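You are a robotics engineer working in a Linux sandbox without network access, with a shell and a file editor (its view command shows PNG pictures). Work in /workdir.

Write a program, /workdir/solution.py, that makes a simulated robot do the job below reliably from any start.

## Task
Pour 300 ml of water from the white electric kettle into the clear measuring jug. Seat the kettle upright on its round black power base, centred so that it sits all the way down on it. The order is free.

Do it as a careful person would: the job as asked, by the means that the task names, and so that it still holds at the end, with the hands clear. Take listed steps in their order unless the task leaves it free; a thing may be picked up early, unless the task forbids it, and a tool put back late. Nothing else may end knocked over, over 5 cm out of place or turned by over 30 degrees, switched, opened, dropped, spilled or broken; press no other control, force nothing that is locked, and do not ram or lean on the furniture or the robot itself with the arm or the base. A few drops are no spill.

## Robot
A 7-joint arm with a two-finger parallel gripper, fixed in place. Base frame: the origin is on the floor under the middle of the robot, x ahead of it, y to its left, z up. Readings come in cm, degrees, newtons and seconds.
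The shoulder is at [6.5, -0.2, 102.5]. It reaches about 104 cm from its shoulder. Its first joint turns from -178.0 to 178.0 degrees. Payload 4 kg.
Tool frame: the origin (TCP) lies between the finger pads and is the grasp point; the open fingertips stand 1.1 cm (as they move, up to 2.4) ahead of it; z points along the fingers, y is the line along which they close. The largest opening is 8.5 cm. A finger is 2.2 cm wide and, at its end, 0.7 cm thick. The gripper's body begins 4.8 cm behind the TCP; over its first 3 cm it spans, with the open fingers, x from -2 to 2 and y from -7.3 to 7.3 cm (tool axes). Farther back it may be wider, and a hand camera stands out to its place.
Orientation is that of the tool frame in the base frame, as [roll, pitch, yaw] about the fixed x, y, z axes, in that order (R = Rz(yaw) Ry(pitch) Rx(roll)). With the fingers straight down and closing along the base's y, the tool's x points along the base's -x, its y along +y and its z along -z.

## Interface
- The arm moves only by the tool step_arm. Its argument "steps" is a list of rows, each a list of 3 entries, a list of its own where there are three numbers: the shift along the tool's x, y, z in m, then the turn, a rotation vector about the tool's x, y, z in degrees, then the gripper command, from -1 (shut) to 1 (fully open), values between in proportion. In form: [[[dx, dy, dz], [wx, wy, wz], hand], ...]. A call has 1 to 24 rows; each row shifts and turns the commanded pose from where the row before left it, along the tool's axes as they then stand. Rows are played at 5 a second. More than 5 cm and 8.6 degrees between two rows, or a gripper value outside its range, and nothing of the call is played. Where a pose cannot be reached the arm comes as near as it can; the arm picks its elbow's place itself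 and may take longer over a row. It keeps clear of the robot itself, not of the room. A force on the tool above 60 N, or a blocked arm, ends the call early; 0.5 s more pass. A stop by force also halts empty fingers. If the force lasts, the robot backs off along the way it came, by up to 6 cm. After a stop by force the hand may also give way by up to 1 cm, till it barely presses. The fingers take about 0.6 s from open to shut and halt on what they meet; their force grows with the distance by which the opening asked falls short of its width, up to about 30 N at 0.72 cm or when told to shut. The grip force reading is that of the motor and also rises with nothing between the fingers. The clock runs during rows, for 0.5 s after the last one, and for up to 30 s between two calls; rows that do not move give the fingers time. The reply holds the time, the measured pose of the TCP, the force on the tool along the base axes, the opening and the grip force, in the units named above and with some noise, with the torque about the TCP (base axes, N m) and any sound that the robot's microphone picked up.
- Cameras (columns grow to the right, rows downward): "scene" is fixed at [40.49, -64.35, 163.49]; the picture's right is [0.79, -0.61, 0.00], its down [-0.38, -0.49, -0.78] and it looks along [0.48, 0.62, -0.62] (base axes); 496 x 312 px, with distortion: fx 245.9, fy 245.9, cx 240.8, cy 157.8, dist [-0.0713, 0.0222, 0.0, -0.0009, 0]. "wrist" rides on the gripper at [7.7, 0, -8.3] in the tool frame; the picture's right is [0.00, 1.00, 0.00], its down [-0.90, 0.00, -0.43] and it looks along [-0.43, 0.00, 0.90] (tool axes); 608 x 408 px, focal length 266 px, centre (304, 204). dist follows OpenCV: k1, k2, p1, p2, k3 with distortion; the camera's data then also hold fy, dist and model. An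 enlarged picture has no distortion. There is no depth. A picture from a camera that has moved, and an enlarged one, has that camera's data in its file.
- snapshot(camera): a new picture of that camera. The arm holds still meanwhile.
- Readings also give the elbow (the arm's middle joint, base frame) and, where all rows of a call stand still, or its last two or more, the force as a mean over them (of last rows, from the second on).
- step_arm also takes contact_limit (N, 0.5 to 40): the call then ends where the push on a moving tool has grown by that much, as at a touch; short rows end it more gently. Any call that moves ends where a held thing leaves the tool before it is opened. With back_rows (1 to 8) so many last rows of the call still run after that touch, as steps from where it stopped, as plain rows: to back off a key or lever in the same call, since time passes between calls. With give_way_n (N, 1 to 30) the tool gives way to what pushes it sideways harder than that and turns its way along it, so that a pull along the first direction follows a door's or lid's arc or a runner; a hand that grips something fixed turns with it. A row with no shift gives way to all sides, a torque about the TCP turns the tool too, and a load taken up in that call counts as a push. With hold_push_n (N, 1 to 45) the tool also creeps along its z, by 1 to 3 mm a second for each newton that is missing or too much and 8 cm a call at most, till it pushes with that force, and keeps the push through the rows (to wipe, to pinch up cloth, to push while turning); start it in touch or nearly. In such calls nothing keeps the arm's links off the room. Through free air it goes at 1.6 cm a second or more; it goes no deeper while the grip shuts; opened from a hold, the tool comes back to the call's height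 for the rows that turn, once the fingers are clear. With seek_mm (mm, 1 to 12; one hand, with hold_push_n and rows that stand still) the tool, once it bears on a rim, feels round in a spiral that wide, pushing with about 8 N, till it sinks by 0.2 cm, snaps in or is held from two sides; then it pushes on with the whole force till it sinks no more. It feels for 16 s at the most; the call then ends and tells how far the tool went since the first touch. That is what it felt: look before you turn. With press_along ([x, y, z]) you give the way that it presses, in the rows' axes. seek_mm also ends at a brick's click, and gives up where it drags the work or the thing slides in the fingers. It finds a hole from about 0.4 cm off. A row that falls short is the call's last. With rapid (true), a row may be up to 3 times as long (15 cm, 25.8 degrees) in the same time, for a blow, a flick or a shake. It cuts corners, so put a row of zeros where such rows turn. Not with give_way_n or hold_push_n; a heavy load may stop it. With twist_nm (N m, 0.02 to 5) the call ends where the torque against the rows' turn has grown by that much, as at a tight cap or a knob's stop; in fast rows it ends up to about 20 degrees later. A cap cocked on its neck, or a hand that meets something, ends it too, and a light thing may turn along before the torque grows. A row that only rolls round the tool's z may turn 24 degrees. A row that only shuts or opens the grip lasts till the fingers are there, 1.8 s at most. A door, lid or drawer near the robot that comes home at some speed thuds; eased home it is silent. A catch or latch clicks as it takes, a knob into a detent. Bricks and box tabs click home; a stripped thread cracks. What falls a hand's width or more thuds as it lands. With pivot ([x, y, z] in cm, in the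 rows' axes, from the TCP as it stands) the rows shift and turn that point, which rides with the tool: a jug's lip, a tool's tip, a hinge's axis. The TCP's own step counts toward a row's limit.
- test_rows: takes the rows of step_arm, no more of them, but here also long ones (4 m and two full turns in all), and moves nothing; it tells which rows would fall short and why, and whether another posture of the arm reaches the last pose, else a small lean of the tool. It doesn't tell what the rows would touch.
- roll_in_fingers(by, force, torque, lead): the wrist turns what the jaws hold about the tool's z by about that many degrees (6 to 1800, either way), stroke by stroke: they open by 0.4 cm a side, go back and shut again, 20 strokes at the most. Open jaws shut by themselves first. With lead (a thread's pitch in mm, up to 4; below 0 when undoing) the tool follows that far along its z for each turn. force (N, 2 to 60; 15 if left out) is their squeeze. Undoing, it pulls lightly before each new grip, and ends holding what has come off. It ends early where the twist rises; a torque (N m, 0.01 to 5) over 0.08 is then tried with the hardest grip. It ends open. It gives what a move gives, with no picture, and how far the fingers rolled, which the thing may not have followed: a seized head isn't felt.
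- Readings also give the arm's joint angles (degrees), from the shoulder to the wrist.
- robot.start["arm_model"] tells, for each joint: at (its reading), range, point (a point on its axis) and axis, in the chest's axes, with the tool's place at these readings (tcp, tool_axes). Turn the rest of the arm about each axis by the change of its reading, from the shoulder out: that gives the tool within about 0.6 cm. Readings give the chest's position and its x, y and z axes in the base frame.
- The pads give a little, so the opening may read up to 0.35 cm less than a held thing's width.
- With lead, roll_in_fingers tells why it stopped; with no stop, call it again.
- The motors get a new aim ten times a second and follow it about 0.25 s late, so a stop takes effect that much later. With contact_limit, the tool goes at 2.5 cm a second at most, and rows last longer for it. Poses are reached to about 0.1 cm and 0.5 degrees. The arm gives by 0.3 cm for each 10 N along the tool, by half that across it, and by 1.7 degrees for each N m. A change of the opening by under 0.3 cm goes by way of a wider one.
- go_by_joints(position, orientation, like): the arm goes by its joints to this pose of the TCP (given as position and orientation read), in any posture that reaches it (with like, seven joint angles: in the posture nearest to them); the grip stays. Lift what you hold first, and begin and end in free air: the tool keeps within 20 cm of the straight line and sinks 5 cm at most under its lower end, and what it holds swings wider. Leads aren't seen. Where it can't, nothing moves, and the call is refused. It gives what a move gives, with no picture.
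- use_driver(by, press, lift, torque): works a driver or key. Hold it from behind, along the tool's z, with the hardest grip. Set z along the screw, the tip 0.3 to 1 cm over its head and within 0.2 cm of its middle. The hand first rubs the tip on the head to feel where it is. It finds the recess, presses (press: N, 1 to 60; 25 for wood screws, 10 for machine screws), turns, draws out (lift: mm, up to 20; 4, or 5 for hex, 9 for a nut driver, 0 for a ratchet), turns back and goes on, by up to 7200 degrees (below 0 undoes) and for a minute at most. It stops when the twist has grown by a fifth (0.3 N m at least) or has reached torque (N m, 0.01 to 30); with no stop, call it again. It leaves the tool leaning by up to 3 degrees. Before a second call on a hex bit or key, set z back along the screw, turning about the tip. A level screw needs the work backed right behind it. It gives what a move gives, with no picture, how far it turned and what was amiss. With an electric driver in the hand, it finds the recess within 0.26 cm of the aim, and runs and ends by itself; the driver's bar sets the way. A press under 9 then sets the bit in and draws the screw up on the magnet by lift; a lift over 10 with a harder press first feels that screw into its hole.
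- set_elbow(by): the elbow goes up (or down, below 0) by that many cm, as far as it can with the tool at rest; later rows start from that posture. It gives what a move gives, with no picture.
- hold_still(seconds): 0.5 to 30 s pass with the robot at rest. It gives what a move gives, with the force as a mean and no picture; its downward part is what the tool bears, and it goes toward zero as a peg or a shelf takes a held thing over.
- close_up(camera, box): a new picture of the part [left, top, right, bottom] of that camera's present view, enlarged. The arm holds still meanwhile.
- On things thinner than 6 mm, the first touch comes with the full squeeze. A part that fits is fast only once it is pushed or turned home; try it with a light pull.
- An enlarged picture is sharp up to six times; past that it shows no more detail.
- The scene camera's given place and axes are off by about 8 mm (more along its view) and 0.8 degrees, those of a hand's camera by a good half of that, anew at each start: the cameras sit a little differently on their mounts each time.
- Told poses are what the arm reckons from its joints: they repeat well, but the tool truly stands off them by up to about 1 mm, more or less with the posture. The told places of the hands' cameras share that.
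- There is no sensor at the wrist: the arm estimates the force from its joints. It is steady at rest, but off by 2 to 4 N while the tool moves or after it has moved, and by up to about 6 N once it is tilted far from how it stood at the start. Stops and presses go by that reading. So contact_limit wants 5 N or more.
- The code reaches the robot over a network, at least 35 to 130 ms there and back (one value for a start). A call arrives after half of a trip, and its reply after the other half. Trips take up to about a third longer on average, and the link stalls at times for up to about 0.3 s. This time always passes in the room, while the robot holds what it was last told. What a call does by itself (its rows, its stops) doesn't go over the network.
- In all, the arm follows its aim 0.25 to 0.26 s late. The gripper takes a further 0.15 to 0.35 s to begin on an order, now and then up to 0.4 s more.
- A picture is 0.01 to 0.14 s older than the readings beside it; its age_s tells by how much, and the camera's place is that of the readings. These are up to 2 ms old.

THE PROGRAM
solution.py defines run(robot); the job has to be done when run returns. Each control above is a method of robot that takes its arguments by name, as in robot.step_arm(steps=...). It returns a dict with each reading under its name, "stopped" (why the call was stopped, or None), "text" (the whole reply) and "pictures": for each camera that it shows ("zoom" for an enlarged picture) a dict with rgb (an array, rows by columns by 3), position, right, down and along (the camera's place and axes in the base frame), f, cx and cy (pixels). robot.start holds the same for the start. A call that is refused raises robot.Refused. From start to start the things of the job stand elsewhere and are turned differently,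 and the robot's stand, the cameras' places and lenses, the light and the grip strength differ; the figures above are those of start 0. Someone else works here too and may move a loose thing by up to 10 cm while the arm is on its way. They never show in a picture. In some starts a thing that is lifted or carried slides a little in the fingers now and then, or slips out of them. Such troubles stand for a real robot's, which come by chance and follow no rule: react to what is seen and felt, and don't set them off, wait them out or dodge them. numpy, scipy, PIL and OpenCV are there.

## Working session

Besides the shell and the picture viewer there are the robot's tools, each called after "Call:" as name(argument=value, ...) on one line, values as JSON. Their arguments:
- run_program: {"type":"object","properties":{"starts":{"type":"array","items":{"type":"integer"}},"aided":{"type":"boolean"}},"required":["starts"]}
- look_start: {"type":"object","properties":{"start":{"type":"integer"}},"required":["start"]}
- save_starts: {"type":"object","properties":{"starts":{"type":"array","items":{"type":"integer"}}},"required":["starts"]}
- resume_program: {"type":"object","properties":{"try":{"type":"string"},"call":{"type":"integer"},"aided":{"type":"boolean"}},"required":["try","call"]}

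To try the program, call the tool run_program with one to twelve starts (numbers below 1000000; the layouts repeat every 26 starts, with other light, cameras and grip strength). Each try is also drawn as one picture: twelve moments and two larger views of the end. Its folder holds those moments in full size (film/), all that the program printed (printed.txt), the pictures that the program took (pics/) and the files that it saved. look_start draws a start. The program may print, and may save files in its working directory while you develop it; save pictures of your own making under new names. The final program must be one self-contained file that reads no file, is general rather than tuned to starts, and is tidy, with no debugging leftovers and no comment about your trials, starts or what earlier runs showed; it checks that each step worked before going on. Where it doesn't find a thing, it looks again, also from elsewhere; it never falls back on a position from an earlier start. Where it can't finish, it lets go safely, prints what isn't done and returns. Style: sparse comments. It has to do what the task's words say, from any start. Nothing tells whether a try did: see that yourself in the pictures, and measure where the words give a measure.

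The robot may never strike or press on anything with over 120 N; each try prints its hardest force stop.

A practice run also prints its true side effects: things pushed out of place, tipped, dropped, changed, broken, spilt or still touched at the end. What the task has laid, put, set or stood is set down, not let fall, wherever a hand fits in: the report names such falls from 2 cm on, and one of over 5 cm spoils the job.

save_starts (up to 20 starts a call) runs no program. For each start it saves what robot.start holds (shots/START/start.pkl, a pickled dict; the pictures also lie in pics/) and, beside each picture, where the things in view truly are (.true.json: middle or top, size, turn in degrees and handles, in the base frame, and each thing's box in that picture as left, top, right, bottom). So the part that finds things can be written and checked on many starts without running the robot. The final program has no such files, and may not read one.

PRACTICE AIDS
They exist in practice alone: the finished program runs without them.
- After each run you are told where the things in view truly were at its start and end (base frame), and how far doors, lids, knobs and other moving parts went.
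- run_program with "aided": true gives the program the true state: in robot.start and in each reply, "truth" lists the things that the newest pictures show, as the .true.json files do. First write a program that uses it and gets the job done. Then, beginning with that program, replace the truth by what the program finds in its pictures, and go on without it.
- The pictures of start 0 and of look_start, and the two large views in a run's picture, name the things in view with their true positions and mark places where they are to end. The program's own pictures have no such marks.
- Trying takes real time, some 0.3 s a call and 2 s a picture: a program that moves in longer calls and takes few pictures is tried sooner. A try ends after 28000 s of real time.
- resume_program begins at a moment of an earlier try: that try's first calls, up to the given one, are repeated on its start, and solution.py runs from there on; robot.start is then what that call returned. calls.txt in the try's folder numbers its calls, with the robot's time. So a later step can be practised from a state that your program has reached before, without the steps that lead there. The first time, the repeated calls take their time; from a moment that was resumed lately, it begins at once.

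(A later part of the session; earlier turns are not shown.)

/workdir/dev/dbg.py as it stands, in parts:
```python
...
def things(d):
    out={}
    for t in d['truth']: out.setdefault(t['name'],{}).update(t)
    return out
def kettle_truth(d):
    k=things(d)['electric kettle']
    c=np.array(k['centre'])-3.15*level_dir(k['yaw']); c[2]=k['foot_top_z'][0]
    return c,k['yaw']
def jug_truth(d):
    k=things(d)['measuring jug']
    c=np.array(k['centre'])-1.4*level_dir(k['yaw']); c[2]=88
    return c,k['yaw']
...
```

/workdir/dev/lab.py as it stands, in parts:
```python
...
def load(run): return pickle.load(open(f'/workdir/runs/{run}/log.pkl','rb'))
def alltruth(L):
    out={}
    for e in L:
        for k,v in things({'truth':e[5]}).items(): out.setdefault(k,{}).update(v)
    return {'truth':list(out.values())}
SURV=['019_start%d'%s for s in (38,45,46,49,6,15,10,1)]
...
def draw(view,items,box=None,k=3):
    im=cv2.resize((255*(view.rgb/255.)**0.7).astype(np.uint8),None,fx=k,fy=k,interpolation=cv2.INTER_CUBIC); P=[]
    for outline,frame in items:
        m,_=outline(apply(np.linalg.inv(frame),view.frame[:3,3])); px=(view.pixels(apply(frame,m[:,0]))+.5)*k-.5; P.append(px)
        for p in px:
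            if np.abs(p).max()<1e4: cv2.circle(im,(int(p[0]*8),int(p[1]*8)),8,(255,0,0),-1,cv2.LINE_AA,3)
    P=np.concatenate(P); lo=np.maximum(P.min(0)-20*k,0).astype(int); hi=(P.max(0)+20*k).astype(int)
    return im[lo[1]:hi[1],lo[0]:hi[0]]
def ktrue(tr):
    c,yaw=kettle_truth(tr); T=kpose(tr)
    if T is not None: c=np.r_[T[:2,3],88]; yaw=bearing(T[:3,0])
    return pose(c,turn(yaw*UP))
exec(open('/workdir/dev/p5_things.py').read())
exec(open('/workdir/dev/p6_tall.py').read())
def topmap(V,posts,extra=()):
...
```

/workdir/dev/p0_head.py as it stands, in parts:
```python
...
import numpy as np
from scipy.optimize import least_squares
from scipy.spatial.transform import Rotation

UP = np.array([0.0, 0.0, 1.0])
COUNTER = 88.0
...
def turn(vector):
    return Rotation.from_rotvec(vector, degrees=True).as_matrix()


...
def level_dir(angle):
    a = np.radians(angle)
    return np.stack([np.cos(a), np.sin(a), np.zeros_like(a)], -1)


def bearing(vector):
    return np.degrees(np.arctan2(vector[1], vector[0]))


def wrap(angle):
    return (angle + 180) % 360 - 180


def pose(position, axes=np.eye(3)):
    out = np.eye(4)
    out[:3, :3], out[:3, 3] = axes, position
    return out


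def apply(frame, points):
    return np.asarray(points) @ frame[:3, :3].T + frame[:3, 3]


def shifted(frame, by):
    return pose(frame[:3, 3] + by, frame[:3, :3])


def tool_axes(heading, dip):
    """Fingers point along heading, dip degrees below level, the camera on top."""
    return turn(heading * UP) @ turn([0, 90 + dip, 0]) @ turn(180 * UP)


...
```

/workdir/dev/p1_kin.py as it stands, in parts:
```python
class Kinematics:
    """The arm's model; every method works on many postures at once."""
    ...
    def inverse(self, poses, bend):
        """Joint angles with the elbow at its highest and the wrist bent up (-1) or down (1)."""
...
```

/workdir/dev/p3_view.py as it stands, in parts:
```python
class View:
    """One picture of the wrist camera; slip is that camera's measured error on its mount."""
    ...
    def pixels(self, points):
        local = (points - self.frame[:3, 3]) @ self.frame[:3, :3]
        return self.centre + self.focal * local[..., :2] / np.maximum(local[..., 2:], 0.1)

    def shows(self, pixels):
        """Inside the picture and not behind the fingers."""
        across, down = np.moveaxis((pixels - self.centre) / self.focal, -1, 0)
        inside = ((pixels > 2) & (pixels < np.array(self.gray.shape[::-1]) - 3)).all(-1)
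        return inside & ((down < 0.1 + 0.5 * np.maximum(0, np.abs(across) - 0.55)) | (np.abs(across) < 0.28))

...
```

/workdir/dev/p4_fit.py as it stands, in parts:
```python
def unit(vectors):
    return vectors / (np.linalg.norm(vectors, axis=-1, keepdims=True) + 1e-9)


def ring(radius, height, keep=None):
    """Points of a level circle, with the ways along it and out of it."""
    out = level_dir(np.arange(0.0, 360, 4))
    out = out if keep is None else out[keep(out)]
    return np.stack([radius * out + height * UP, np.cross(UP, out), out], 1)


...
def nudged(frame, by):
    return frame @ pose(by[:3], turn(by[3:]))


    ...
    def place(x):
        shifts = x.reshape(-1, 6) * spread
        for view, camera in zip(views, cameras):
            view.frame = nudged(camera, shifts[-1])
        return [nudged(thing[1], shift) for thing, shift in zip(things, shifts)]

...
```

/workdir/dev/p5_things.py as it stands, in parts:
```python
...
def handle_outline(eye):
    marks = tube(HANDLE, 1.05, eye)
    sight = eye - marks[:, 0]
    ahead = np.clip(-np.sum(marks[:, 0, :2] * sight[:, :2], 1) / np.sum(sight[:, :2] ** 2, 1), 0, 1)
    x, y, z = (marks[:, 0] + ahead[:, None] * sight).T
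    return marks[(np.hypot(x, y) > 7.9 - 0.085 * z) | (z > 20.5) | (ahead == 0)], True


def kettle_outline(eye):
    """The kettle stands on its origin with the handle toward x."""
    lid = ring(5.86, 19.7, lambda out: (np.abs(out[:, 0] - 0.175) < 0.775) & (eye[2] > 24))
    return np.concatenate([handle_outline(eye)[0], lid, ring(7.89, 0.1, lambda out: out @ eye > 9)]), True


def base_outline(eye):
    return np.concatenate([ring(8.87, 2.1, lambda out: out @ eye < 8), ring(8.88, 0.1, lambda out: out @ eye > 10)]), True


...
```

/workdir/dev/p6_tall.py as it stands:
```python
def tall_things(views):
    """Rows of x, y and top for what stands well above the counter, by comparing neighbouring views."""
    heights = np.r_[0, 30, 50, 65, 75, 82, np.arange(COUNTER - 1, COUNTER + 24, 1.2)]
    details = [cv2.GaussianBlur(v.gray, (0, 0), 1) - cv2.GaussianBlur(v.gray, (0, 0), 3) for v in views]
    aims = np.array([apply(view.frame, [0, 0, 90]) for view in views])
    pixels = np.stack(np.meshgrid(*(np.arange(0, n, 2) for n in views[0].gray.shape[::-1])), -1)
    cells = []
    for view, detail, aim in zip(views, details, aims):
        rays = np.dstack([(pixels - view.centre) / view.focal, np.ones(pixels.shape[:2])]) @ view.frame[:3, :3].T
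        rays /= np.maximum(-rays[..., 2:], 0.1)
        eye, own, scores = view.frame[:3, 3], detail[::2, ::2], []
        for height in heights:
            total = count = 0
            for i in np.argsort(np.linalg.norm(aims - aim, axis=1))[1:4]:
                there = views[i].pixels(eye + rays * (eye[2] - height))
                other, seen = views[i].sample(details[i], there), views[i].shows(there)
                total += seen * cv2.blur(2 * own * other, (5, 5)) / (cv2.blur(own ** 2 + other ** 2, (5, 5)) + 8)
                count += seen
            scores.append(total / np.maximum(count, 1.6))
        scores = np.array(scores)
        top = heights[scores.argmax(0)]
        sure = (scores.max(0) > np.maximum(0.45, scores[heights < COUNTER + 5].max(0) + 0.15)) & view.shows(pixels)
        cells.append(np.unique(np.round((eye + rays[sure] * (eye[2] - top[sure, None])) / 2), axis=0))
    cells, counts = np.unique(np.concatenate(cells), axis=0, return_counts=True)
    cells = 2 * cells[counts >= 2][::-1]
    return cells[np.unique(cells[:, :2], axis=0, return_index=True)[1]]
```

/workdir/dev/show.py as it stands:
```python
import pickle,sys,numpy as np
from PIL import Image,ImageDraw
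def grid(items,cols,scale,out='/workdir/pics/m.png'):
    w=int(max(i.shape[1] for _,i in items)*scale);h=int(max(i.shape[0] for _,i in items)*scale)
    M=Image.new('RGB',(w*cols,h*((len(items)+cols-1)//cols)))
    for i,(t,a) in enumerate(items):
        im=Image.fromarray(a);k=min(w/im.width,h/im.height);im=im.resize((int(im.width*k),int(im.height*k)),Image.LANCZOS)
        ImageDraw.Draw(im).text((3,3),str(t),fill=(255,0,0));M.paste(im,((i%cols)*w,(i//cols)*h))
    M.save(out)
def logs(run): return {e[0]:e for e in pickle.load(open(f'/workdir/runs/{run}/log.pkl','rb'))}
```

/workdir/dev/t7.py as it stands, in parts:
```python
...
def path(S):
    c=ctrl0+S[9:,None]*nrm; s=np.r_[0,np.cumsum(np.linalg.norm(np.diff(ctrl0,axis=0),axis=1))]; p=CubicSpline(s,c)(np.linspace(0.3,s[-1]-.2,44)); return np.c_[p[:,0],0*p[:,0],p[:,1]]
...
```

```bash
cd /workdir/dev; sed -i 's/^from scipy.optimize import least_squares/from scipy.interpolate import CubicSpline\nfrom scipy.optimize import least_squares/' p0_head.py; python3 - <<'E'
import json
for f in ('scene','wrist'):
    d=json.load(open(f'/workdir/shots/0/pics/000_{f}.true.json'))
    print(f); print(json.dumps(d)[:2500])
E
python3 - <<'E'
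exec(open('/workdir/dev/lab.py').read())
for s in range(26):
    d=pickle.load(open(f'/workdir/shots/{s}/start.pkl','rb'))
    T=[]
    for f in ('scene','wrist'):
        x=json.load(open(f'/workdir/shots/{s}/pics/000_{f}.true.json')); T+= x if isinstance(x,list) else x['things']
    tr={'truth':T}; t=things(tr)
    try: c,y=kettle_truth(tr)
    except Exception as e: c,y=np.zeros(3),0
    try: J,jy=jug_truth(tr)
    except: J,jy=np.zeros(3),0
    B=np.array(t.get('kettle base',{}).get('top',[0,0,0]))
    b=bearing(c-[6,0,0])
    print(s,'K',c[:2].round(),round(y),'r',round(np.hypot(c[0]-6,c[1])),'rel',round(wrap(y-b)),'J',J[:2].round(),round(jy),'r',round(np.hypot(J[0]-6,J[1])),'B',B.round(),round(np.hypot(B[0]-6,B[1])))
E
```

```text
scene
{"time_s": 0.0, "things": [{"name": "electric kettle", "centre": [36.1, 23.8, 97.8], "size": [21.9, 15.6, 19.6], "yaw": 27.0, "tilt": 0, "foot_top_z": [88.0, 107.6], "handles": [[44.5, 28.0, 99.3]], "box": [51, 156, 118, 225]}, {"name": "measuring jug", "centre": [41.1, -1.8, 95.2], "size": [17.3, 12.0, 14.5], "yaw": 111.0, "tilt": 0, "foot_top_z": [88.0, 102.5], "handles": [[38.2, 5.7, 96.0]], "box": [104, 202, 152, 256]}, {"name": "kettle base", "top": [84.4, 7.7, 89.7], "size": [2.0, 2.0], "yaw": -79.0}, {"name": "kettle lid", "centre": [33.6, 22.6, 107.9], "handles": [[32.1, 21.8, 110.2]], "moves": "turns", "axis": [-0.45, 0.89, 0.0], "pivot": [38.8, 25.1, 107.9], "now": -0.0, "shut_open": [0.0, 82.0], "box": [55, 159, 92, 183]}, {"name": "kettle switch", "centre": [42.6, 16.2, 90.2], "handles": [[43.0, 16.0, 90.6]], "moves": "turns", "axis": [0.55, 0.83, 0.0], "pivot": [39.3, 18.4, 90.2], "now": -0.0, "shut_open": [0.0, 14.0], "box": [111, 201, 125, 207]}]}
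wrist
{"time_s": 0.0, "things": [{"name": "electric kettle", "centre": [36.1, 23.8, 97.8], "size": [21.9, 15.6, 19.6], "yaw": 27.0, "tilt": 0, "foot_top_z": [88.0, 107.6], "handles": [[44.5, 28.0, 99.3]], "box": [185, 146, 307, 315]}, {"name": "measuring jug", "centre": [41.1, -1.8, 95.2], "size": [17.3, 12.0, 14.5], "yaw": 111.0, "tilt": 0, "foot_top_z": [88.0, 102.5], "handles": [[38.2, 5.7, 96.0]], "box": [29, 208, 170, 314]}, {"name": "kettle base", "top": [84.4, 7.7, 89.7], "size": [2.0, 2.0], "yaw": -79.0}, {"name": "kettle lid", "centre": [33.6, 22.6, 107.9], "handles": [[32.1, 21.8, 110.2]], "moves": "turns", "axis": [-0.45, 0.89, 0.0], "pivot": [38.8, 25.1, 107.9], "now": -0.0, "shut_open": [0.0, 82.0], "box": [184, 212, 291, 301]}, {"name": "kettle switch", "centre": [42.6, 16.2, 90.2], "handles": [[43.0, 16.0, 90.6]], "moves": "turns", "axis": [0.55, 0.83, 0.0], "pivot": [39.3, 18.4, 90.2], "now": -0.0, "shut_open": [0.0, 14.0]}]}
0 K [33. 22.] 27 r 35 rel -12 J [42. -3.] 111 r 36 B [84.  8. 90.] 79
1 K [32. 26.] 118 r 37 rel 74 J [32.  1.] 166 r 26 B [69. 21. 90.] 66
2 K [31. 32.] 15 r 41 rel -37 J [32.  3.] 11 r 26 B [82. 17. 90.] 78
3 K [47. 41.] -162 r 58 rel 153 J [38. 16.] -24 r 36 B [84. 25. 90.] 82
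4 K [29. 42.] -88 r 48 rel -149 J [30.  5.] -57 r 25 B [71. 14. 90.] 67
5 K [30. 17.] -22 r 30 rel -58 J [36. -7.] 8 r 30 B [73. 17. 90.] 69
6 K [48. -1.] -142 r 42 rel -140 J [ 23. -20.] 1 r 26 B [ 69. -48.  90.] 79
7 K [34. 32.] 116 r 43 rel 67 J [37.  2.] 93 r 31 B [80. 21. 90.] 77
8 K [37. 29.] 115 r 42 rel 72 J [46.  7.] -155 r 40 B [79. 18. 90.] 75
9 K [32. 38.] -81 r 46 rel -137 J [38.  4.] 157 r 32 B [76. 26. 90.] 75
10 K [39. 35.] 175 r 48 rel 128 J [41. 15.] 178 r 39 B [78. 30. 90.] 78
11 K [35. 43.] 134 r 52 rel 78 J [34. 14.] 17 r 31 B [74. 30. 90.] 74
12 K [38. 44.] 12 r 55 rel -42 J [45.  0.] 72 r 39 B [90. 13. 91.] 85
13 K [36. 32.] -41 r 44 rel -87 J [39. -2.] -122 r 33 B [79. 15. 90.] 75
14 K [39. 24.] -119 r 41 rel -155 J [31. -7.] 81 r 26 B [82. 15. 90.] 78
15 K [34. 29.] -120 r 40 rel -165 J [32. -5.] -14 r 26 B [67. 13. 90.] 62
16 K [33. 44.] 3 r 52 rel -55 J [41.  8.] -60 r 36 B [72. 20. 90.] 68
17 K [30. 26.] 87 r 36 rel 40 J [31.  3.] -159 r 25 B [71. 20. 90.] 68
18 K [47. 28.] -90 r 50 rel -124 J [48.  5.] -90 r 42 B [84. 20. 90.] 81
19 K [34. 25.] -90 r 38 rel -132 J [33. -8.] 162 r 28 B [83.  1. 90.] 77
20 K [40. 26.] 175 r 43 rel 138 J [42. -4.] -174 r 36 B [87.  8. 91.] 82
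21 K [28. 31.] 93 r 38 rel 38 J [31.  6.] 112 r 25 B [74. 20. 90.] 71
22 K [31. 45.] -9 r 52 rel -70 J [45. 15.] -98 r 42 B [80. 30. 90.] 80
23 K [59. -4.] -95 r 53 rel -90 J [ 36. -37.] 27 r 47 B [ 76. -50.  90.] 86
24 K [32. 46.] -84 r 53 rel -145 J [37.  7.] -116 r 32 B [82. 27. 90.] 81
25 K [42. 14.] 101 r 39 rel 80 J [ 34. -11.] 56 r 30 B [72. 14. 90.] 68
```

```bash
cd /workdir/dev; ls /workdir/runs/012_start12/pics | tail -12; ls /workdir/runs/006_start18/pics | head -30; python3 - <<'E'
import glob,numpy as np
from PIL import Image
from show import grid
fs=sorted(glob.glob('/workdir/runs/012_start12/pics/17[13]*png'))+glob.glob('/workdir/runs/006_start18/pics/00[58]_*.png')
print(fs)
grid([(f[-20:],np.array(Image.open(f).convert('RGB'))) for f in fs],2,1.0)
E
```

```text
113_zoom.json
113_zoom.png
137_zoom.json
137_zoom.png
149_wrist.json
149_wrist.png
167_zoom.json
167_zoom.png
171_zoom.json
171_zoom.png
173_zoom.json
173_zoom.png
000_scene.json
000_scene.png
000_wrist.json
000_wrist.png
001_zoom.json
001_zoom.png
005_wrist.json
005_wrist.png
006_scene.json
006_scene.png
008_wrist.json
008_wrist.png
009_scene.json
009_scene.png
012_wrist.json
012_wrist.png
013_scene.json
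013_scene.png
['/workdir/runs/012_start12/pics/171_zoom.png', '/workdir/runs/012_start12/pics/173_zoom.png', '/workdir/runs/006_start18/pics/005_wrist.png', '/workdir/runs/006_start18/pics/008_wrist.png']
```

View /workdir/pics/m.png

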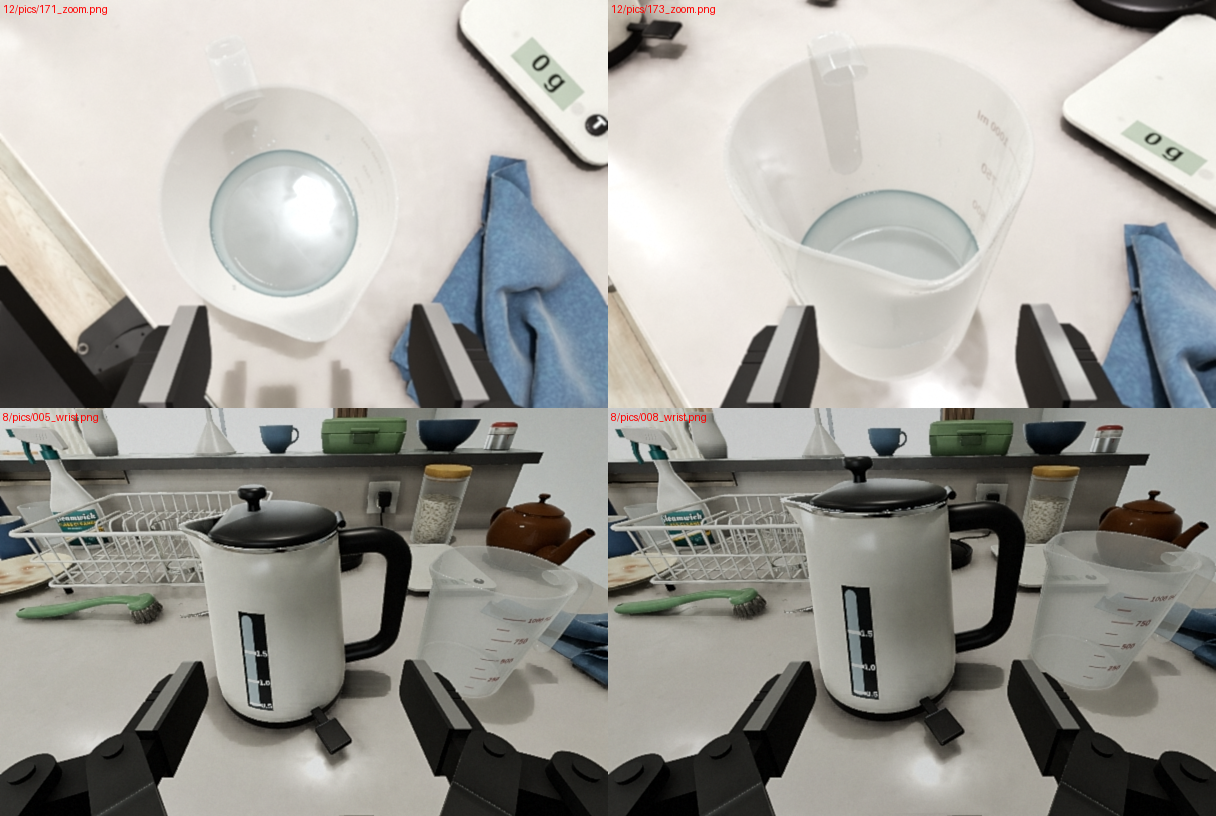

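```bash
cd /workdir/dev; python3 - <<'E'
import glob,numpy as np,cv2
from PIL import Image
from show import grid
it=[]
for n in (137,167,173):
    a=np.array(Image.open(f'/workdir/runs/012_start12/pics/{n}_zoom.png').convert('RGB')); it.append((n,a))
for n,a in list(it):
    f=cv2.GaussianBlur(a.astype(np.float32),(0,0),1.2); c=(f[...,1]+f[...,2]-2*f[...,0])/2/(f.mean(2)+10)*200
    c=c-np.median(c); it.append((n,np.dstack([np.clip(100+c*14,0,255).astype(np.uint8)]*3)))
grid(it,3,0.75)
E
```

```text
(no output)
```

View /workdir/pics/m.png

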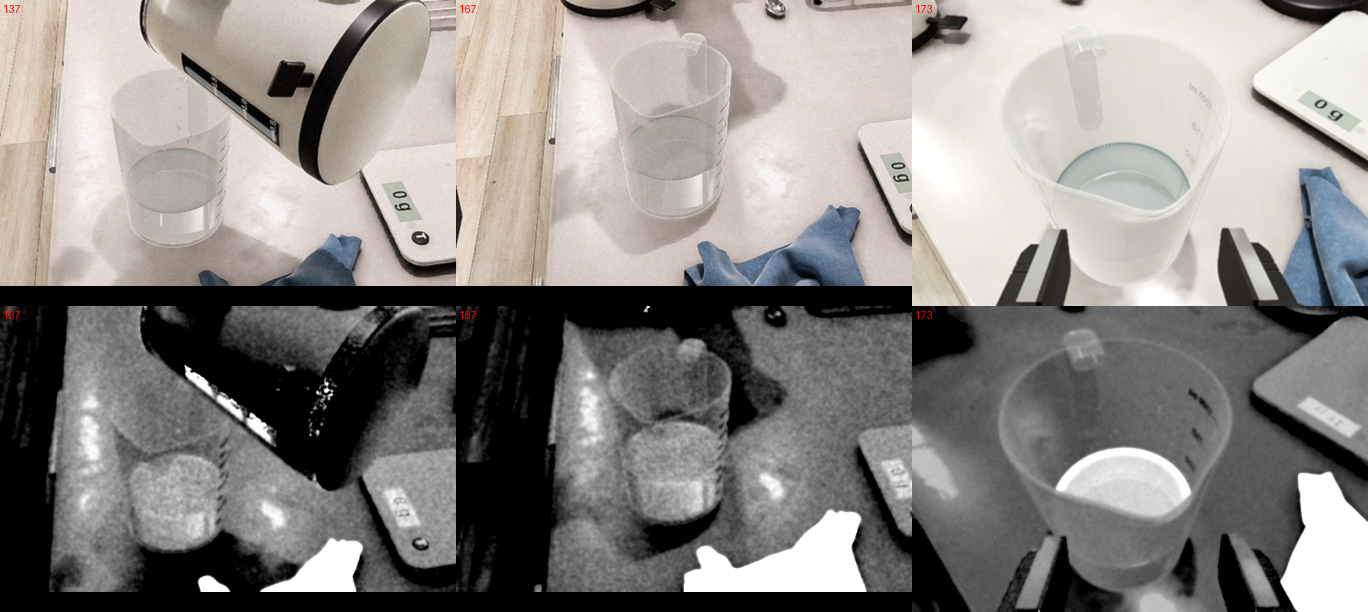

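```bash
cd /workdir/dev; python3 t7.py | tail -26 | head -6; cat > t13.py <<'E'
exec(open('lab.py').read())
M=pickle.load(open('mounts.pkl','rb')); it=[]
def jug_outline(eye): return np.concatenate([ring(5.9,14.5),ring(4.7,0.1)])[::3],False
for run in SURV[:4]+['013_start12','013_start0']:
    L=load(run); tr=alltruth(L); J,jy=jug_truth(tr); F=pose(J,turn(jy*UP)); c=[]
    for e in L:
        if 'dist' in e[1]: continue
        v=View(e[1]); v.frame=nudged(v.frame,M[run]); px=v.pixels(apply(F,jug_outline(0)[0][:,0]))
        if v.shows(px).all(): c.append((np.ptp(px,axis=0).prod(),e[0],v))
    c.sort(key=lambda x:-x[0])
    for _,t,v in (c[0],c[-1]): it.append((run[4:]+t,draw(v,[(jug_outline,F)],k=4)))
it=[(t,cv2.resize(a,None,fx=340/max(a.shape),fy=340/max(a.shape),interpolation=cv2.INTER_AREA)) for t,a in it]
grid(it,4,1)
E
python3 t13.py
```

```text
0.6 {'tr': 1.11, 'lidr': 5.91, 'lidz': 19.66, 'footr': 7.92, 'footz': 0.1, 'br1': 8.97, 'bz1': 2.17, 'br2': 8.98, 'bz2': 0.1} 0.6137448675365269
0.35 {'tr': 1.11, 'lidr': 5.91, 'lidz': 19.66, 'footr': 7.92, 'footz': 0.1, 'br1': 8.98, 'bz1': 2.15, 'br2': 8.99, 'bz2': 0.09} 0.6809066883062923
0.25 {'tr': 1.12, 'lidr': 5.94, 'lidz': 19.66, 'footr': 7.92, 'footz': 0.1, 'br1': 8.98, 'bz1': 2.13, 'br2': 8.99, 'bz2': 0.09} 0.6715813212444575
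0.25 {'tr': 1.11, 'lidr': 5.92, 'lidz': 19.66, 'footr': 7.92, 'footz': 0.1, 'br1': 8.99, 'bz1': 2.12, 'br2': 8.99, 'bz2': 0.09} 0.6365458437140958
[[7.01, 17.81], [9.27, 17.92], [11.37, 17.17], [12.19, 14.98], [12.4, 11.29], [12.59, 7.51], [11.97, 5.23], [10.2, 4.19], [8.41, 3.85]]
013_start0 [ 0.19 -0.01 -0.21  0.08  0.17  0.21]
```

View /workdir/pics/m.png

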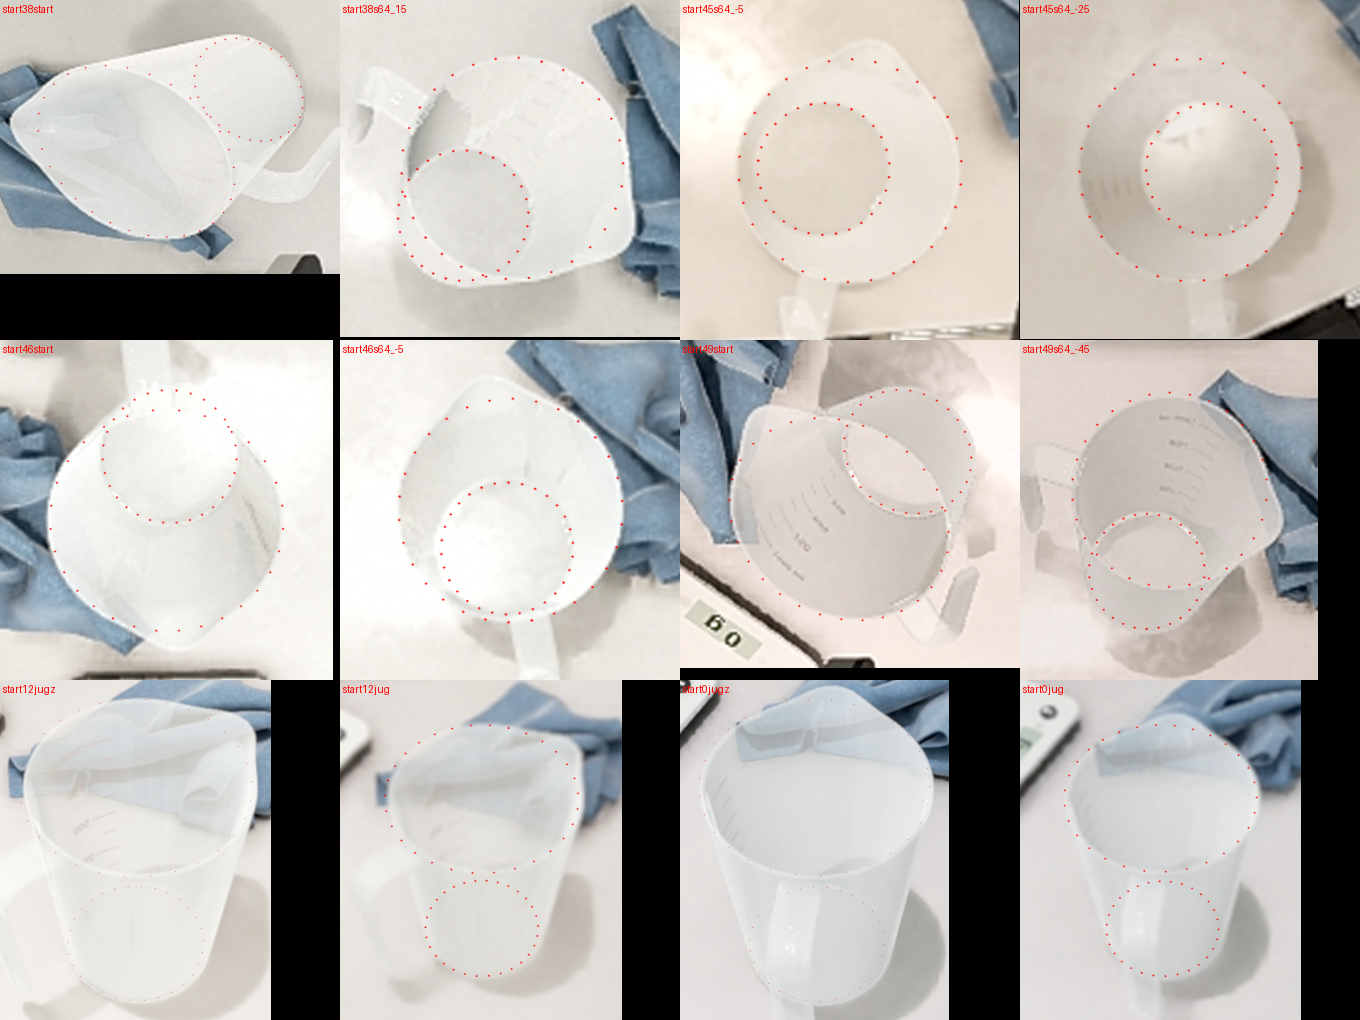

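```bash
cd /workdir/dev; sed -i 's/^from scipy.spatial.transform/from scipy.spatial import KDTree\nfrom scipy.spatial.transform/' p0_head.py
sed -i 's/tube(HANDLE, 1.05, eye)/tube(HANDLE, 1.1, eye)/; s/ring(5.86, 19.7/ring(5.92, 19.66/; s/ring(7.89, 0.1/ring(7.92, 0.1/; s/ring(8.87, 2.1/ring(8.98, 2.1/; s/ring(8.88, 0.1/ring(8.98, 0.1/' p5_things.py
cat > p7_plan.py <<'E'


CARRY = 111.0
LIP = np.array([-8.0, 0.0, 19.6])
HEADINGS = np.arange(-180.0, 180, 5)
HAND_BALLS = np.array([[0, 4.5, 0, 1.5], [0, -4.5, 0, 1.5], [0, 5.3, -5, 2.2], [0, -5.3, -5, 2.2], [7.7, 0, -10, 4],
                       [0, 0, -10, 5], [0, 0, -17, 5], [0, 0, -24, 5], [0, 0, -31, 6]])
KETTLE_BALLS = np.r_[np.c_[6.4 * level_dir(HEADINGS[::9]) + 1.5 * UP, np.full(8, 1.6)],
                     [[0, 0, 8, 7.2], [0, 0, 15, 6.6], [5.8, -10, 2.5, 1.5], [12.4, 0, 7, 1.5], [12.2, 0, 14, 1.5]]]


def standing(place, yaw):
    return pose(place, turn(yaw * UP))


def hook(side):
    """The tool in the kettle's frame: level, from one side, both fingers through the handle."""
    return pose([9.2, 1.8 * side, 11.3], np.array([[1, 0, 0], [0, 0, side], [0, -side, 0]]))


def hung(side, tilt=0.0):
    """The same once the kettle has settled on the fingers under its weight."""
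    sag = [np.interp(tilt, [0, 64], ends) for ends in ([-2.5 * side, -side], [-5.5, 1.5], [-8.5 * side, -2.5 * side])]
    return pose([10, 0, 17], turn(sag).T) @ pose([-9.7, -0.15 * side, -17]) @ hook(side)


def hooking(kettle, side):
    grasp = kettle @ hook(side)
    before = grasp @ pose(-9 * UP)
    return [shifted(before, 22 * UP), shifted(before, 8 * UP), before, grasp]


PINCHES = [pose([9.3, 0, 17.9], tool_axes(heading, dip)) for heading, dip in ((0, 90), (0, 76), (180, 72))]


def pouring(jug, yaw, tilt):
    """The kettle tilted, with its lip over the jug and its foot clear of the rim."""
    rise = 18.8 * max(0, (np.cos(np.radians(tilt)) - 0.4) / 0.6)
    lip = standing(jug + 2 * level_dir(yaw) + (18.8 + rise) * UP, yaw)
    return lip @ pose([0, 0, 0], turn([0, -tilt, 0])) @ pose(-LIP)


def viewing(target, yaw, side, distance, height):
    """The kettle upright, where the hand's camera looks past it at the target."""
    return standing(np.r_[target[:2], height], yaw) @ pose([-15, -side * distance, 0])


def seating(seat, yaw, shoulder):
    """The kettle's way in under anything that overhangs the base."""
    before = seat - 7 * unit((seat - shoulder) * [1, 1, 0])
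    return [standing(place, yaw) for place in (np.r_[before[:2], CARRY], before + 3 * UP, seat + 3 * UP, seat)]


class Planner:
    """Chooses among ways by how near they come to the joints' limits and to the things around."""

    def __init__(self, kin, posts, jug):
        self.kin = kin
        rim = np.concatenate([jug + radius * level_dir(HEADINGS[::3]) + 14.5 * UP for radius in (3, 6, 9.5)])
        self.tree = KDTree(np.concatenate([np.r_[posts, rim] - depth * UP for depth in range(0, 18, 3)]))

    def crowding(self, frames, balls):
        centres = balls[:, :3] @ frames[..., :3, :3].swapaxes(-1, -2) + frames[..., None, :3, 3]
        gaps = self.tree.query(centres, distance_upper_bound=12)[0] - balls[:, 3]
        return (np.maximum(0, 4.5 - gaps.min(1)) ** 2).sum(1) / 8

    def cost(self, tools, kettles=None, bend=-1):
        """One figure for each way, given as tool poses and those of the kettle with them."""
        tools = np.array(tools)
        margin = self.kin.margin(self.kin.inverse(tools.reshape(-1, 4, 4), bend)).reshape(len(tools), -1).min(1)
        cost = (np.maximum(0, 25 - margin) / 10) ** 2 + 100 * (margin < 6) + self.crowding(tools, HAND_BALLS)
        if kettles is None:
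            return cost
        kettles = np.array(kettles)
        apart = np.linalg.norm((kettles @ [0, 0, 10, 1])[..., :2] - self.kin.shoulder[:2], axis=-1).min(1)
        return cost + self.crowding(kettles, KETTLE_BALLS) + (np.maximum(0, 26 - apart) / 3) ** 2

    def carried(self, kettles, side):
        return self.cost(np.array(kettles) @ hung(side), kettles)

    def grab(self, kettle, side):
        """How far to turn the kettle on the counter first, and with which pinch."""
        turned = np.array([kettle @ standing([0, 0, 0], angle) for angle in HEADINGS])
        steps = np.array([self.cost(turned[:, None] @ pinch, turned[:, None], 1) for pinch in PINCHES])
        middle = len(HEADINGS) // 2
        turns = np.c_[np.maximum.accumulate(steps[:, middle::-1], 1)[:, :0:-1], np.maximum.accumulate(steps[:, middle:], 1)]
        turns += 1 + np.abs(HEADINGS) / 90 + 0.2 * np.arange(len(PINCHES))[:, None]
        costs = (HEADINGS != 0) * turns.min(0) + self.cost([hooking(k, side) for k in turned])
        costs += self.carried([[shifted(k, (CARRY - COUNTER) * UP)] for k in turned], side)
        best = costs.argmin()
        return costs[best], HEADINGS[best], PINCHES[turns[:, best].argmin()]

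    def pour(self, jug, side):
        costs = self.carried([[pouring(jug, yaw, tilt) for tilt in (0, 35, 60, 85)] for yaw in HEADINGS], side)
        costs = costs + 0.3 * (np.roll(costs, 1) + np.roll(costs, -1)).clip(0, 10)
        return costs.min(), HEADINGS[costs.argmin()]

    def view(self, target, side, distance, height, near):
        kettles = [viewing(target, yaw, side, distance, height) for yaw in HEADINGS]
        costs = self.carried([[k, shifted(k, (CARRY - height) * UP)] for k in kettles], side)
        costs += np.abs(wrap(HEADINGS - near)) / 60
        return costs.min(), kettles[costs.argmin()]

    def seat(self, seat, side):
        ways = np.array([seating(seat, yaw, self.kin.shoulder) for yaw in HEADINGS])
        handle = -side * wrap(HEADINGS - bearing(seat - self.kin.shoulder))
        costs = self.carried(ways, side) + self.cost([hooking(way[-1], side) for way in ways])
        costs += np.abs(handle - 100) / 40 + 100 * ((handle < 85) | (handle > 135))
        return costs.min(), HEADINGS[costs.argmin()]
E
cat >> p6_tall.py <<'E'


def without(posts, place, radius):
    return posts[np.linalg.norm(posts[:, :2] - place[:2], axis=1) > radius]
E
python3 - <<'E'
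s=open('p6_tall.py').read()
s=s.replace("""    return cells[np.unique(cells[:, :2], axis=0, return_index=True)[1]]
""","""    posts = cells[np.unique(cells[:, :2], axis=0, return_index=True)[1]]
    return posts[KDTree(posts).query_ball_point(posts, 4.1, return_length=True) > 3]
""")
open('p6_tall.py','w').write(s)
E
echo "exec(open('/workdir/dev/p7_plan.py').read())" >> lab.py
cat > t14.py <<'E'
exec(open('lab.py').read())
kin=Kinematics(pickle.load(open('/workdir/shots/0/start.pkl','rb')))
M=pickle.load(open('mounts.pkl','rb')); it=[]
import os
C=pickle.load(open('posts2.pkl','rb')) if os.path.exists('posts2.pkl') else {}
for run in SURV:
    L=load(run); V=[View(e[1]) for e in L if 'dist' not in e[1]]; tr=alltruth(L)
    for v in V: v.frame=nudged(v.frame,M[run])
    if run not in C: C[run]=tall_things(V[1:])
    T=ktrue(tr); B=np.array(things(tr)['kettle base']['top']); J,_=jug_truth(tr)
    posts=without(without(without(without(C[run],apply(T,[3,0,0]),13),B,11),J,11),kin.shoulder,14)
    t=time.time(); P=Planner(kin,posts,J); res=[]
    for side in (1,-1):
        g=P.grab(T,side); p=P.pour(J,side); v=P.view(J,side,28,106,p[1]); s=P.seat(B,side); res.append((g[0]+p[0]+v[0]+s[0],side,g,p,v,s))
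        print(run,side,'grab %.1f turn %d | pour %.1f yaw %d | view %.1f yaw %d | seat %.1f yaw %d'%(g[0],g[1],p[0],p[1],v[0],bearing(v[1][:3,0]),s[0],s[1]),'%.1fs'%(time.time()-t))
    _,side,g,p,v,s=min(res,key=lambda r:r[0]); ex=[]
    for K,c in ((T@standing([0,0,0],g[1]),(255,255,0)),(pouring(J,p[1],75),(0,255,255)),(v[1],(255,0,255)),(standing(B,s[1]),(255,128,0))):
        G=K@hook(side); ex+=[(G[:3,3],apply(G,[0,0,-31]),c),(G[:3,3],K[:3,3],c)]
    it.append((run,topmap(V[1:],posts,ex)))
pickle.dump(C,open('posts2.pkl','wb'))
grid(it,3,0.75)
E
python3 t14.py
```

```text
019_start38 1 grab 2.4 turn -95 | pour 0.8 yaw -70 | view 107.7 yaw -119 | seat 1.4 yaw -125 0.0s
019_start38 -1 grab 2.3 turn 95 | pour 0.8 yaw 70 | view 107.7 yaw 119 | seat 13.1 yaw 100 0.1s
019_start45 1 grab 12.2 turn 100 | pour 1.4 yaw -95 | view 114.5 yaw -140 | seat 1.0 yaw -125 0.0s
019_start45 -1 grab 3.8 turn -170 | pour 1.5 yaw 60 | view 114.6 yaw 105 | seat 10.6 yaw 135 0.1s
019_start46 1 grab 6.4 turn 75 | pour 0.8 yaw -80 | view 109.6 yaw -130 | seat 23.0 yaw -120 0.0s
019_start46 -1 grab 2.5 turn -80 | pour 0.8 yaw 70 | view 109.6 yaw 115 | seat 23.0 yaw 100 0.1s
019_start49 1 grab 1.7 turn -50 | pour 0.8 yaw -110 | view 3.6 yaw -170 | seat 0.8 yaw -165 0.0s
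019_start49 -1 grab 8.5 turn 165 | pour 0.8 yaw 35 | view 3.1 yaw 65 | seat 11.0 yaw 65 0.1s
019_start6 1 grab 8.9 turn 105 | pour 2.0 yaw -130 | view 116.3 yaw -170 | seat 1.2 yaw -160 0.0s
019_start6 -1 grab 4.1 turn -160 | pour 2.0 yaw 30 | view 116.3 yaw 70 | seat 5.4 yaw 95 0.1s
019_start15 1 grab 8.5 turn 130 | pour 1.8 yaw -90 | view 115.9 yaw -135 | seat 6.5 yaw -120 0.0s
019_start15 -1 grab 3.4 turn -135 | pour 1.9 yaw 65 | view 115.9 yaw 109 | seat 19.0 yaw 100 0.1s
019_start10 1 grab 12.7 turn -150 | pour 0.8 yaw -50 | view 107.9 yaw -100 | seat 25.7 yaw -65 0.0s
019_start10 -1 grab 2.1 turn -65 | pour 0.8 yaw 95 | view 107.9 yaw 145 | seat 26.3 yaw 155 0.1s
019_start1 1 grab 15.3 turn -105 | pour 1.9 yaw -75 | view 116.0 yaw -119 | seat 2.3 yaw -115 0.0s
019_start1 -1 grab 2.3 turn -20 | pour 1.9 yaw 80 | view 116.0 yaw 125 | seat 39.2 yaw 110 0.1s
```

View /workdir/pics/m.png

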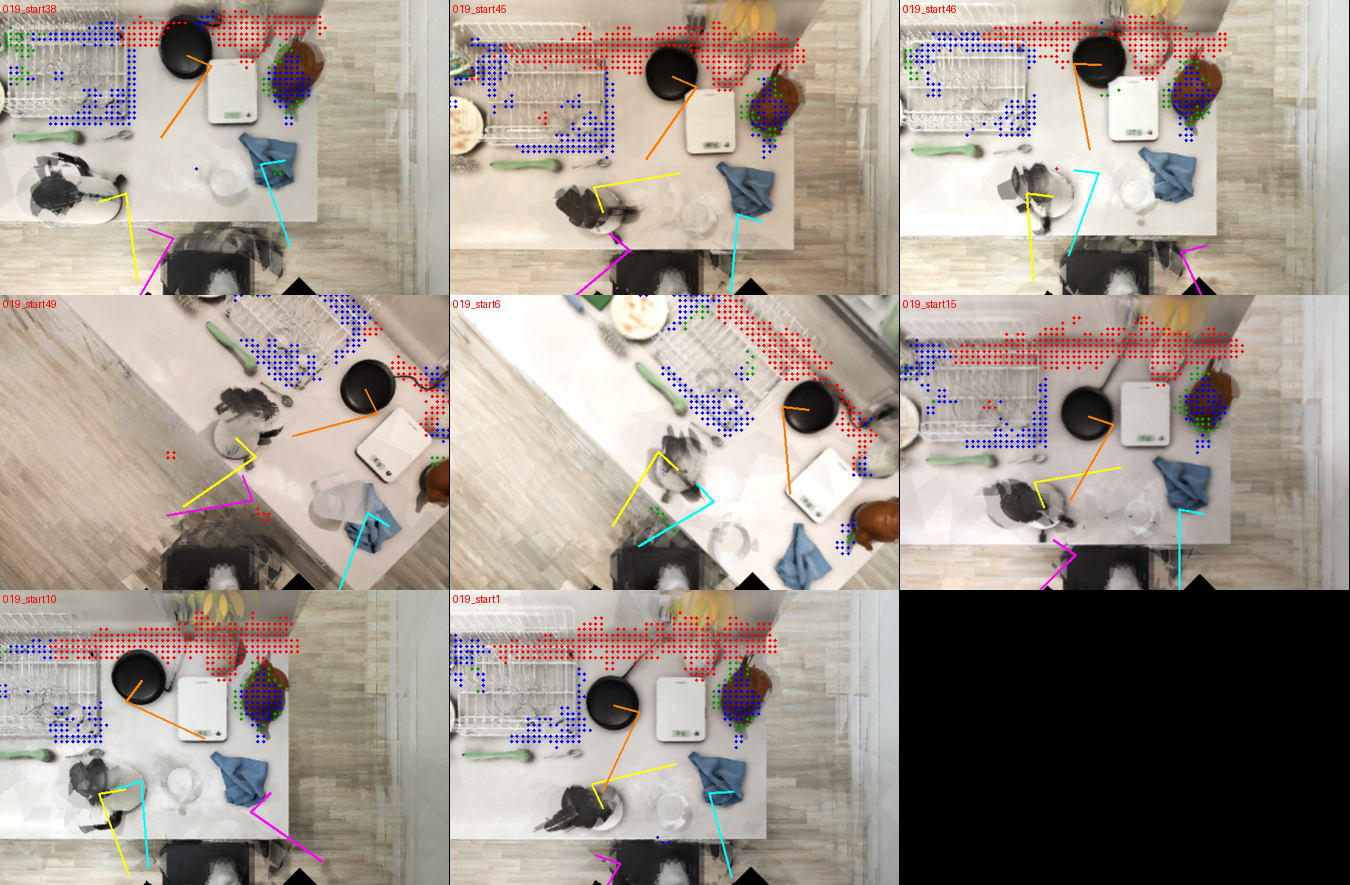

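```bash
cd /workdir/dev; cat > t15.py <<'E'
exec(open('lab.py').read())
it=[]; JT={}
for s in range(40):
    T=[]
    for f in ('scene','wrist'):
        T+=json.load(open(f'/workdir/shots/{s}/pics/000_{f}.true.json'))['things']
    try: JT[s%26]=jug_truth({'truth':T})[0]
    except Exception: pass
for s in range(40):
    d=pickle.load(open(f'/workdir/shots/{s}/start.pkl','rb')); p=d['pictures']['scene']; J=JT[s%26]+4*UP
    r=J-np.array(p['position']); px=View(p).pixels(J)
    if s==0: print(p.keys())
    print(s,np.round(p['position']).astype(int),'d %.0f dep %.0f f %.0f'%(np.linalg.norm(r),np.degrees(np.arcsin(-r[2]/np.linalg.norm(r))),p['f']),px.round().astype(int),end=' | ' if s%2==0 else '\n')
    x,y=px.astype(int); a=np.pad(p['rgb'],((50,50),(50,50),(0,0))); it.append((s,a[y+5:y+85,x+10:x+90]))
grid(it,10,1.7)
E
python3 t15.py
```

```text
dict_keys(['position', 'right', 'down', 'along', 'f', 'cx', 'cy', 'fy', 'dist', 'model', 'age_s', 'rgb'])
0 [ 40 -64 163] d 94 dep 49 f 246 [132 232] | 1 [  5  49 163] d 90 dep 52 f 223 [234 151]
2 [ 22  50 147] d 73 dep 49 f 225 [330 170] | 3 [ 23 -49 148] d 87 dep 40 f 238 [157 229]
4 [ 40  50 163] d 85 dep 57 f 263 [182 104] | 5 [  5  49 163] d 96 dep 48 f 250 [272 149]
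6 [ 22  49 148] d 89 dep 39 f 205 [169 200] | 7 [ 40 -64 148] d 87 dep 40 f 237 [210 234]
8 [ 40 -64 148] d 90 dep 38 f 207 [261 263] | 9 [ 22  64 147] d 84 dep 41 f 246 [227 138]
10 [  5  49 163] d 87 dep 55 f 229 [186 199] | 11 [ 40  65 163] d 87 dep 55 f 246 [285 109]
12 [ 40 -64 148] d 85 dep 41 f 281 [216 225] | 13 [ 39 -64 148] d 84 dep 42 f 205 [340 242]
14 [ 23 -64 148] d 80 dep 44 f 182 [ 87 303] | 15 [ 23 -49 148] d 72 dep 51 f 251 [132 255]
16 [ 22 -64 163] d 104 dep 44 f 280 [378 176] | 17 [ 22  49 163] d 86 dep 56 f 267 [191 146]
18 [  6 -50 148] d 89 dep 39 f 249 [148 204] | 19 [ 22 -49 147] d 70 dep 52 f 276 [178 205]
20 [ 40  64 163] d 99 dep 46 f 266 [319 154] | 21 [ 22  50 163] d 84 dep 58 f 275 [284 164]
22 [ 40 -64 148] d 97 dep 35 f 258 [172 247] | 23 [  6 -64 148] d 69 dep 54 f 227 [247 245]
24 [ 22 -64 148] d 92 dep 37 f 279 [247 187] | 25 [  5  64 148] d 98 dep 35 f 208 [221 190]
26 [ 40 -64 164] d 94 dep 49 f 255 [311 227] | 27 [ 40  64 163] d 96 dep 48 f 224 [203 163]
28 [ 22 -64 148] d 88 dep 39 f 262 [284 262] | 29 [ 22 -49 148] d 87 dep 40 f 280 [303 256]
30 [ 22 -49 148] d 78 dep 46 f 275 [246 221] | 31 [ 40 -64 147] d 80 dep 44 f 240 [280 183]
32 [  6 -50 147] d 65 dep 58 f 246 [170 261] | 33 [  5  49 163] d 91 dep 51 f 256 [178 133]
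34 [ 40 -64 148] d 90 dep 38 f 275 [158 210] | 35 [ 23 -50 148] d 78 dep 45 f 221 [129 211]
36 [ 40 -49 148] d 85 dep 41 f 240 [200 257] | 37 [ 40 -64 148] d 96 dep 35 f 277 [133 263]
38 [ 40 -49 148] d 74 dep 48 f 256 [262 229] | 39 [ 40 -64 163] d 95 dep 49 f 243 [237 136]
```

View /workdir/pics/m.png

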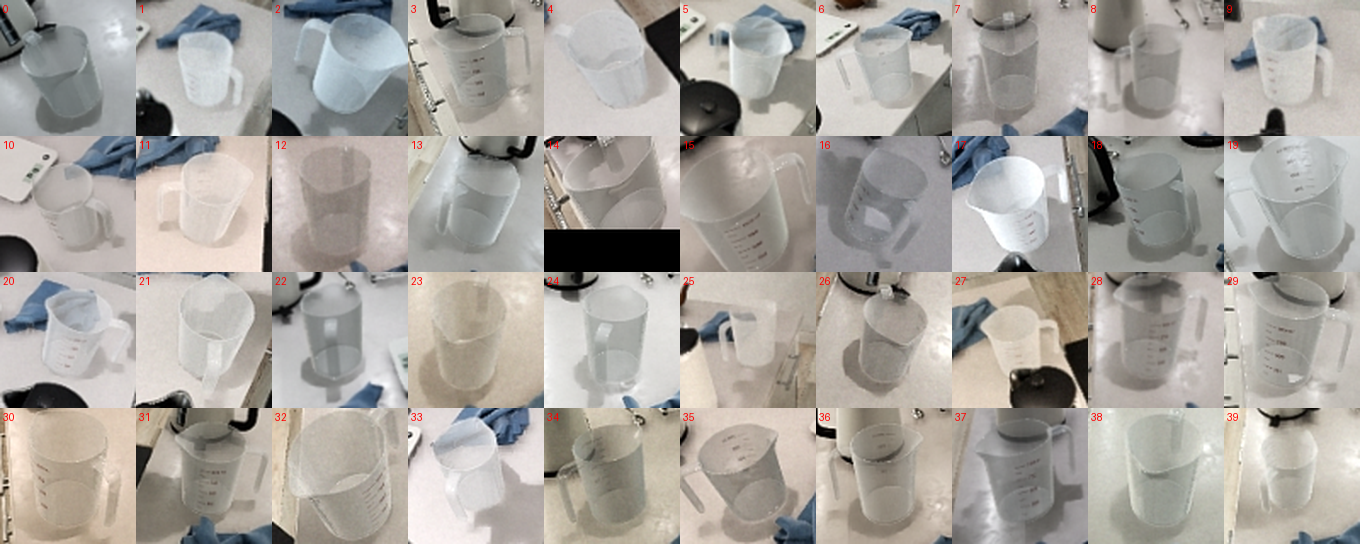

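```bash
cd /workdir/dev; python3 - <<'E'
exec(open('lab.py').read())
for s in range(40):
    p=pickle.load(open(f'/workdir/shots/{s}/start.pkl','rb'))['pictures']['scene']
    if s<4 or s in(14,15,32) or p.get('model')!='pinhole': print(s,p.get('model'),p.get('dist'),round(p['f']),p.get('fy'),p['cx'],p['cy'],p['rgb'].shape) if s<16 or s==32 else None
print(open('/workdir/runs/012_start12/pics/167_zoom.json').read())
print(open('/workdir/runs/012_start12/pics/173_zoom.json').read())
E
grep -n "close_up" /workdir/runs/012_start12/calls.txt | tail -4
```

```text
0 radial [-0.07  0.02  0.   -0.    0.  ] 246 245.9 240.8 157.8 (312, 496, 3)
1 radial [-0.07  0.02  0.   -0.    0.  ] 223 222.7 240.8 157.8 (312, 496, 3)
2 radial [-0.07  0.02  0.   -0.    0.  ] 225 224.6 240.8 157.8 (312, 496, 3)
3 radial [-0.07  0.02  0.   -0.    0.  ] 238 237.6 240.8 157.8 (312, 496, 3)
4 radial [-0.07  0.02  0.   -0.    0.  ] 263 263.1 240.8 157.8 (312, 496, 3)
5 radial [-0.07  0.02  0.   -0.    0.  ] 250 250.3 240.8 157.8 (312, 496, 3)
6 radial [-0.07  0.02  0.   -0.    0.  ] 205 205.2 240.8 157.8 (312, 496, 3)
7 radial [-0.07  0.02  0.   -0.    0.  ] 237 237.3 240.8 157.8 (312, 496, 3)
8 radial [-0.07  0.02  0.   -0.    0.  ] 207 207.5 240.8 157.8 (312, 496, 3)
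9 radial [-0.07  0.02  0.   -0.    0.  ] 246 246.2 240.8 157.8 (312, 496, 3)
10 radial [-0.07  0.02  0.   -0.    0.  ] 229 229.0 240.8 157.8 (312, 496, 3)
11 radial [-0.07  0.02  0.   -0.    0.  ] 246 246.5 240.8 157.8 (312, 496, 3)
12 radial [-0.07  0.02  0.   -0.    0.  ] 281 280.9 240.8 157.8 (312, 496, 3)
13 radial [-0.07  0.02  0.   -0.    0.  ] 205 204.7 240.8 157.8 (312, 496, 3)
14 radial [-0.07  0.02  0.   -0.    0.  ] 182 182.1 240.8 157.8 (312, 496, 3)
15 radial [-0.07  0.02  0.   -0.    0.  ] 251 250.6 240.8 157.8 (312, 496, 3)
32 radial [-0.07  0.02  0.   -0.    0.  ] 246 245.9 240.8 157.8 (312, 496, 3)
{"position": [40.17, -64.09, 147.66], "right": [0.9832, -0.1823, 0.0], "down": [-0.0839, -0.4523, -0.8879], "along": [0.1619, 0.873, -0.4601], "f": 860.5, "cx": 328.1, "cy": -37.5, "age_s": 0.107}
{"position": [36.12, -10.3, 114.85], "right": [0.7627, -0.6468, -0.0007], "down": [-0.5314, -0.626, -0.5706], "along": [0.3686, 0.4356, -0.8212], "f": 472.6, "cx": 302.2, "cy": 237.7, "age_s": 0.043}
113:113 155.5 s close_up
139:139 206.1 s close_up
142:142 211.2 s close_up
144:144 212.9 s close_up
```

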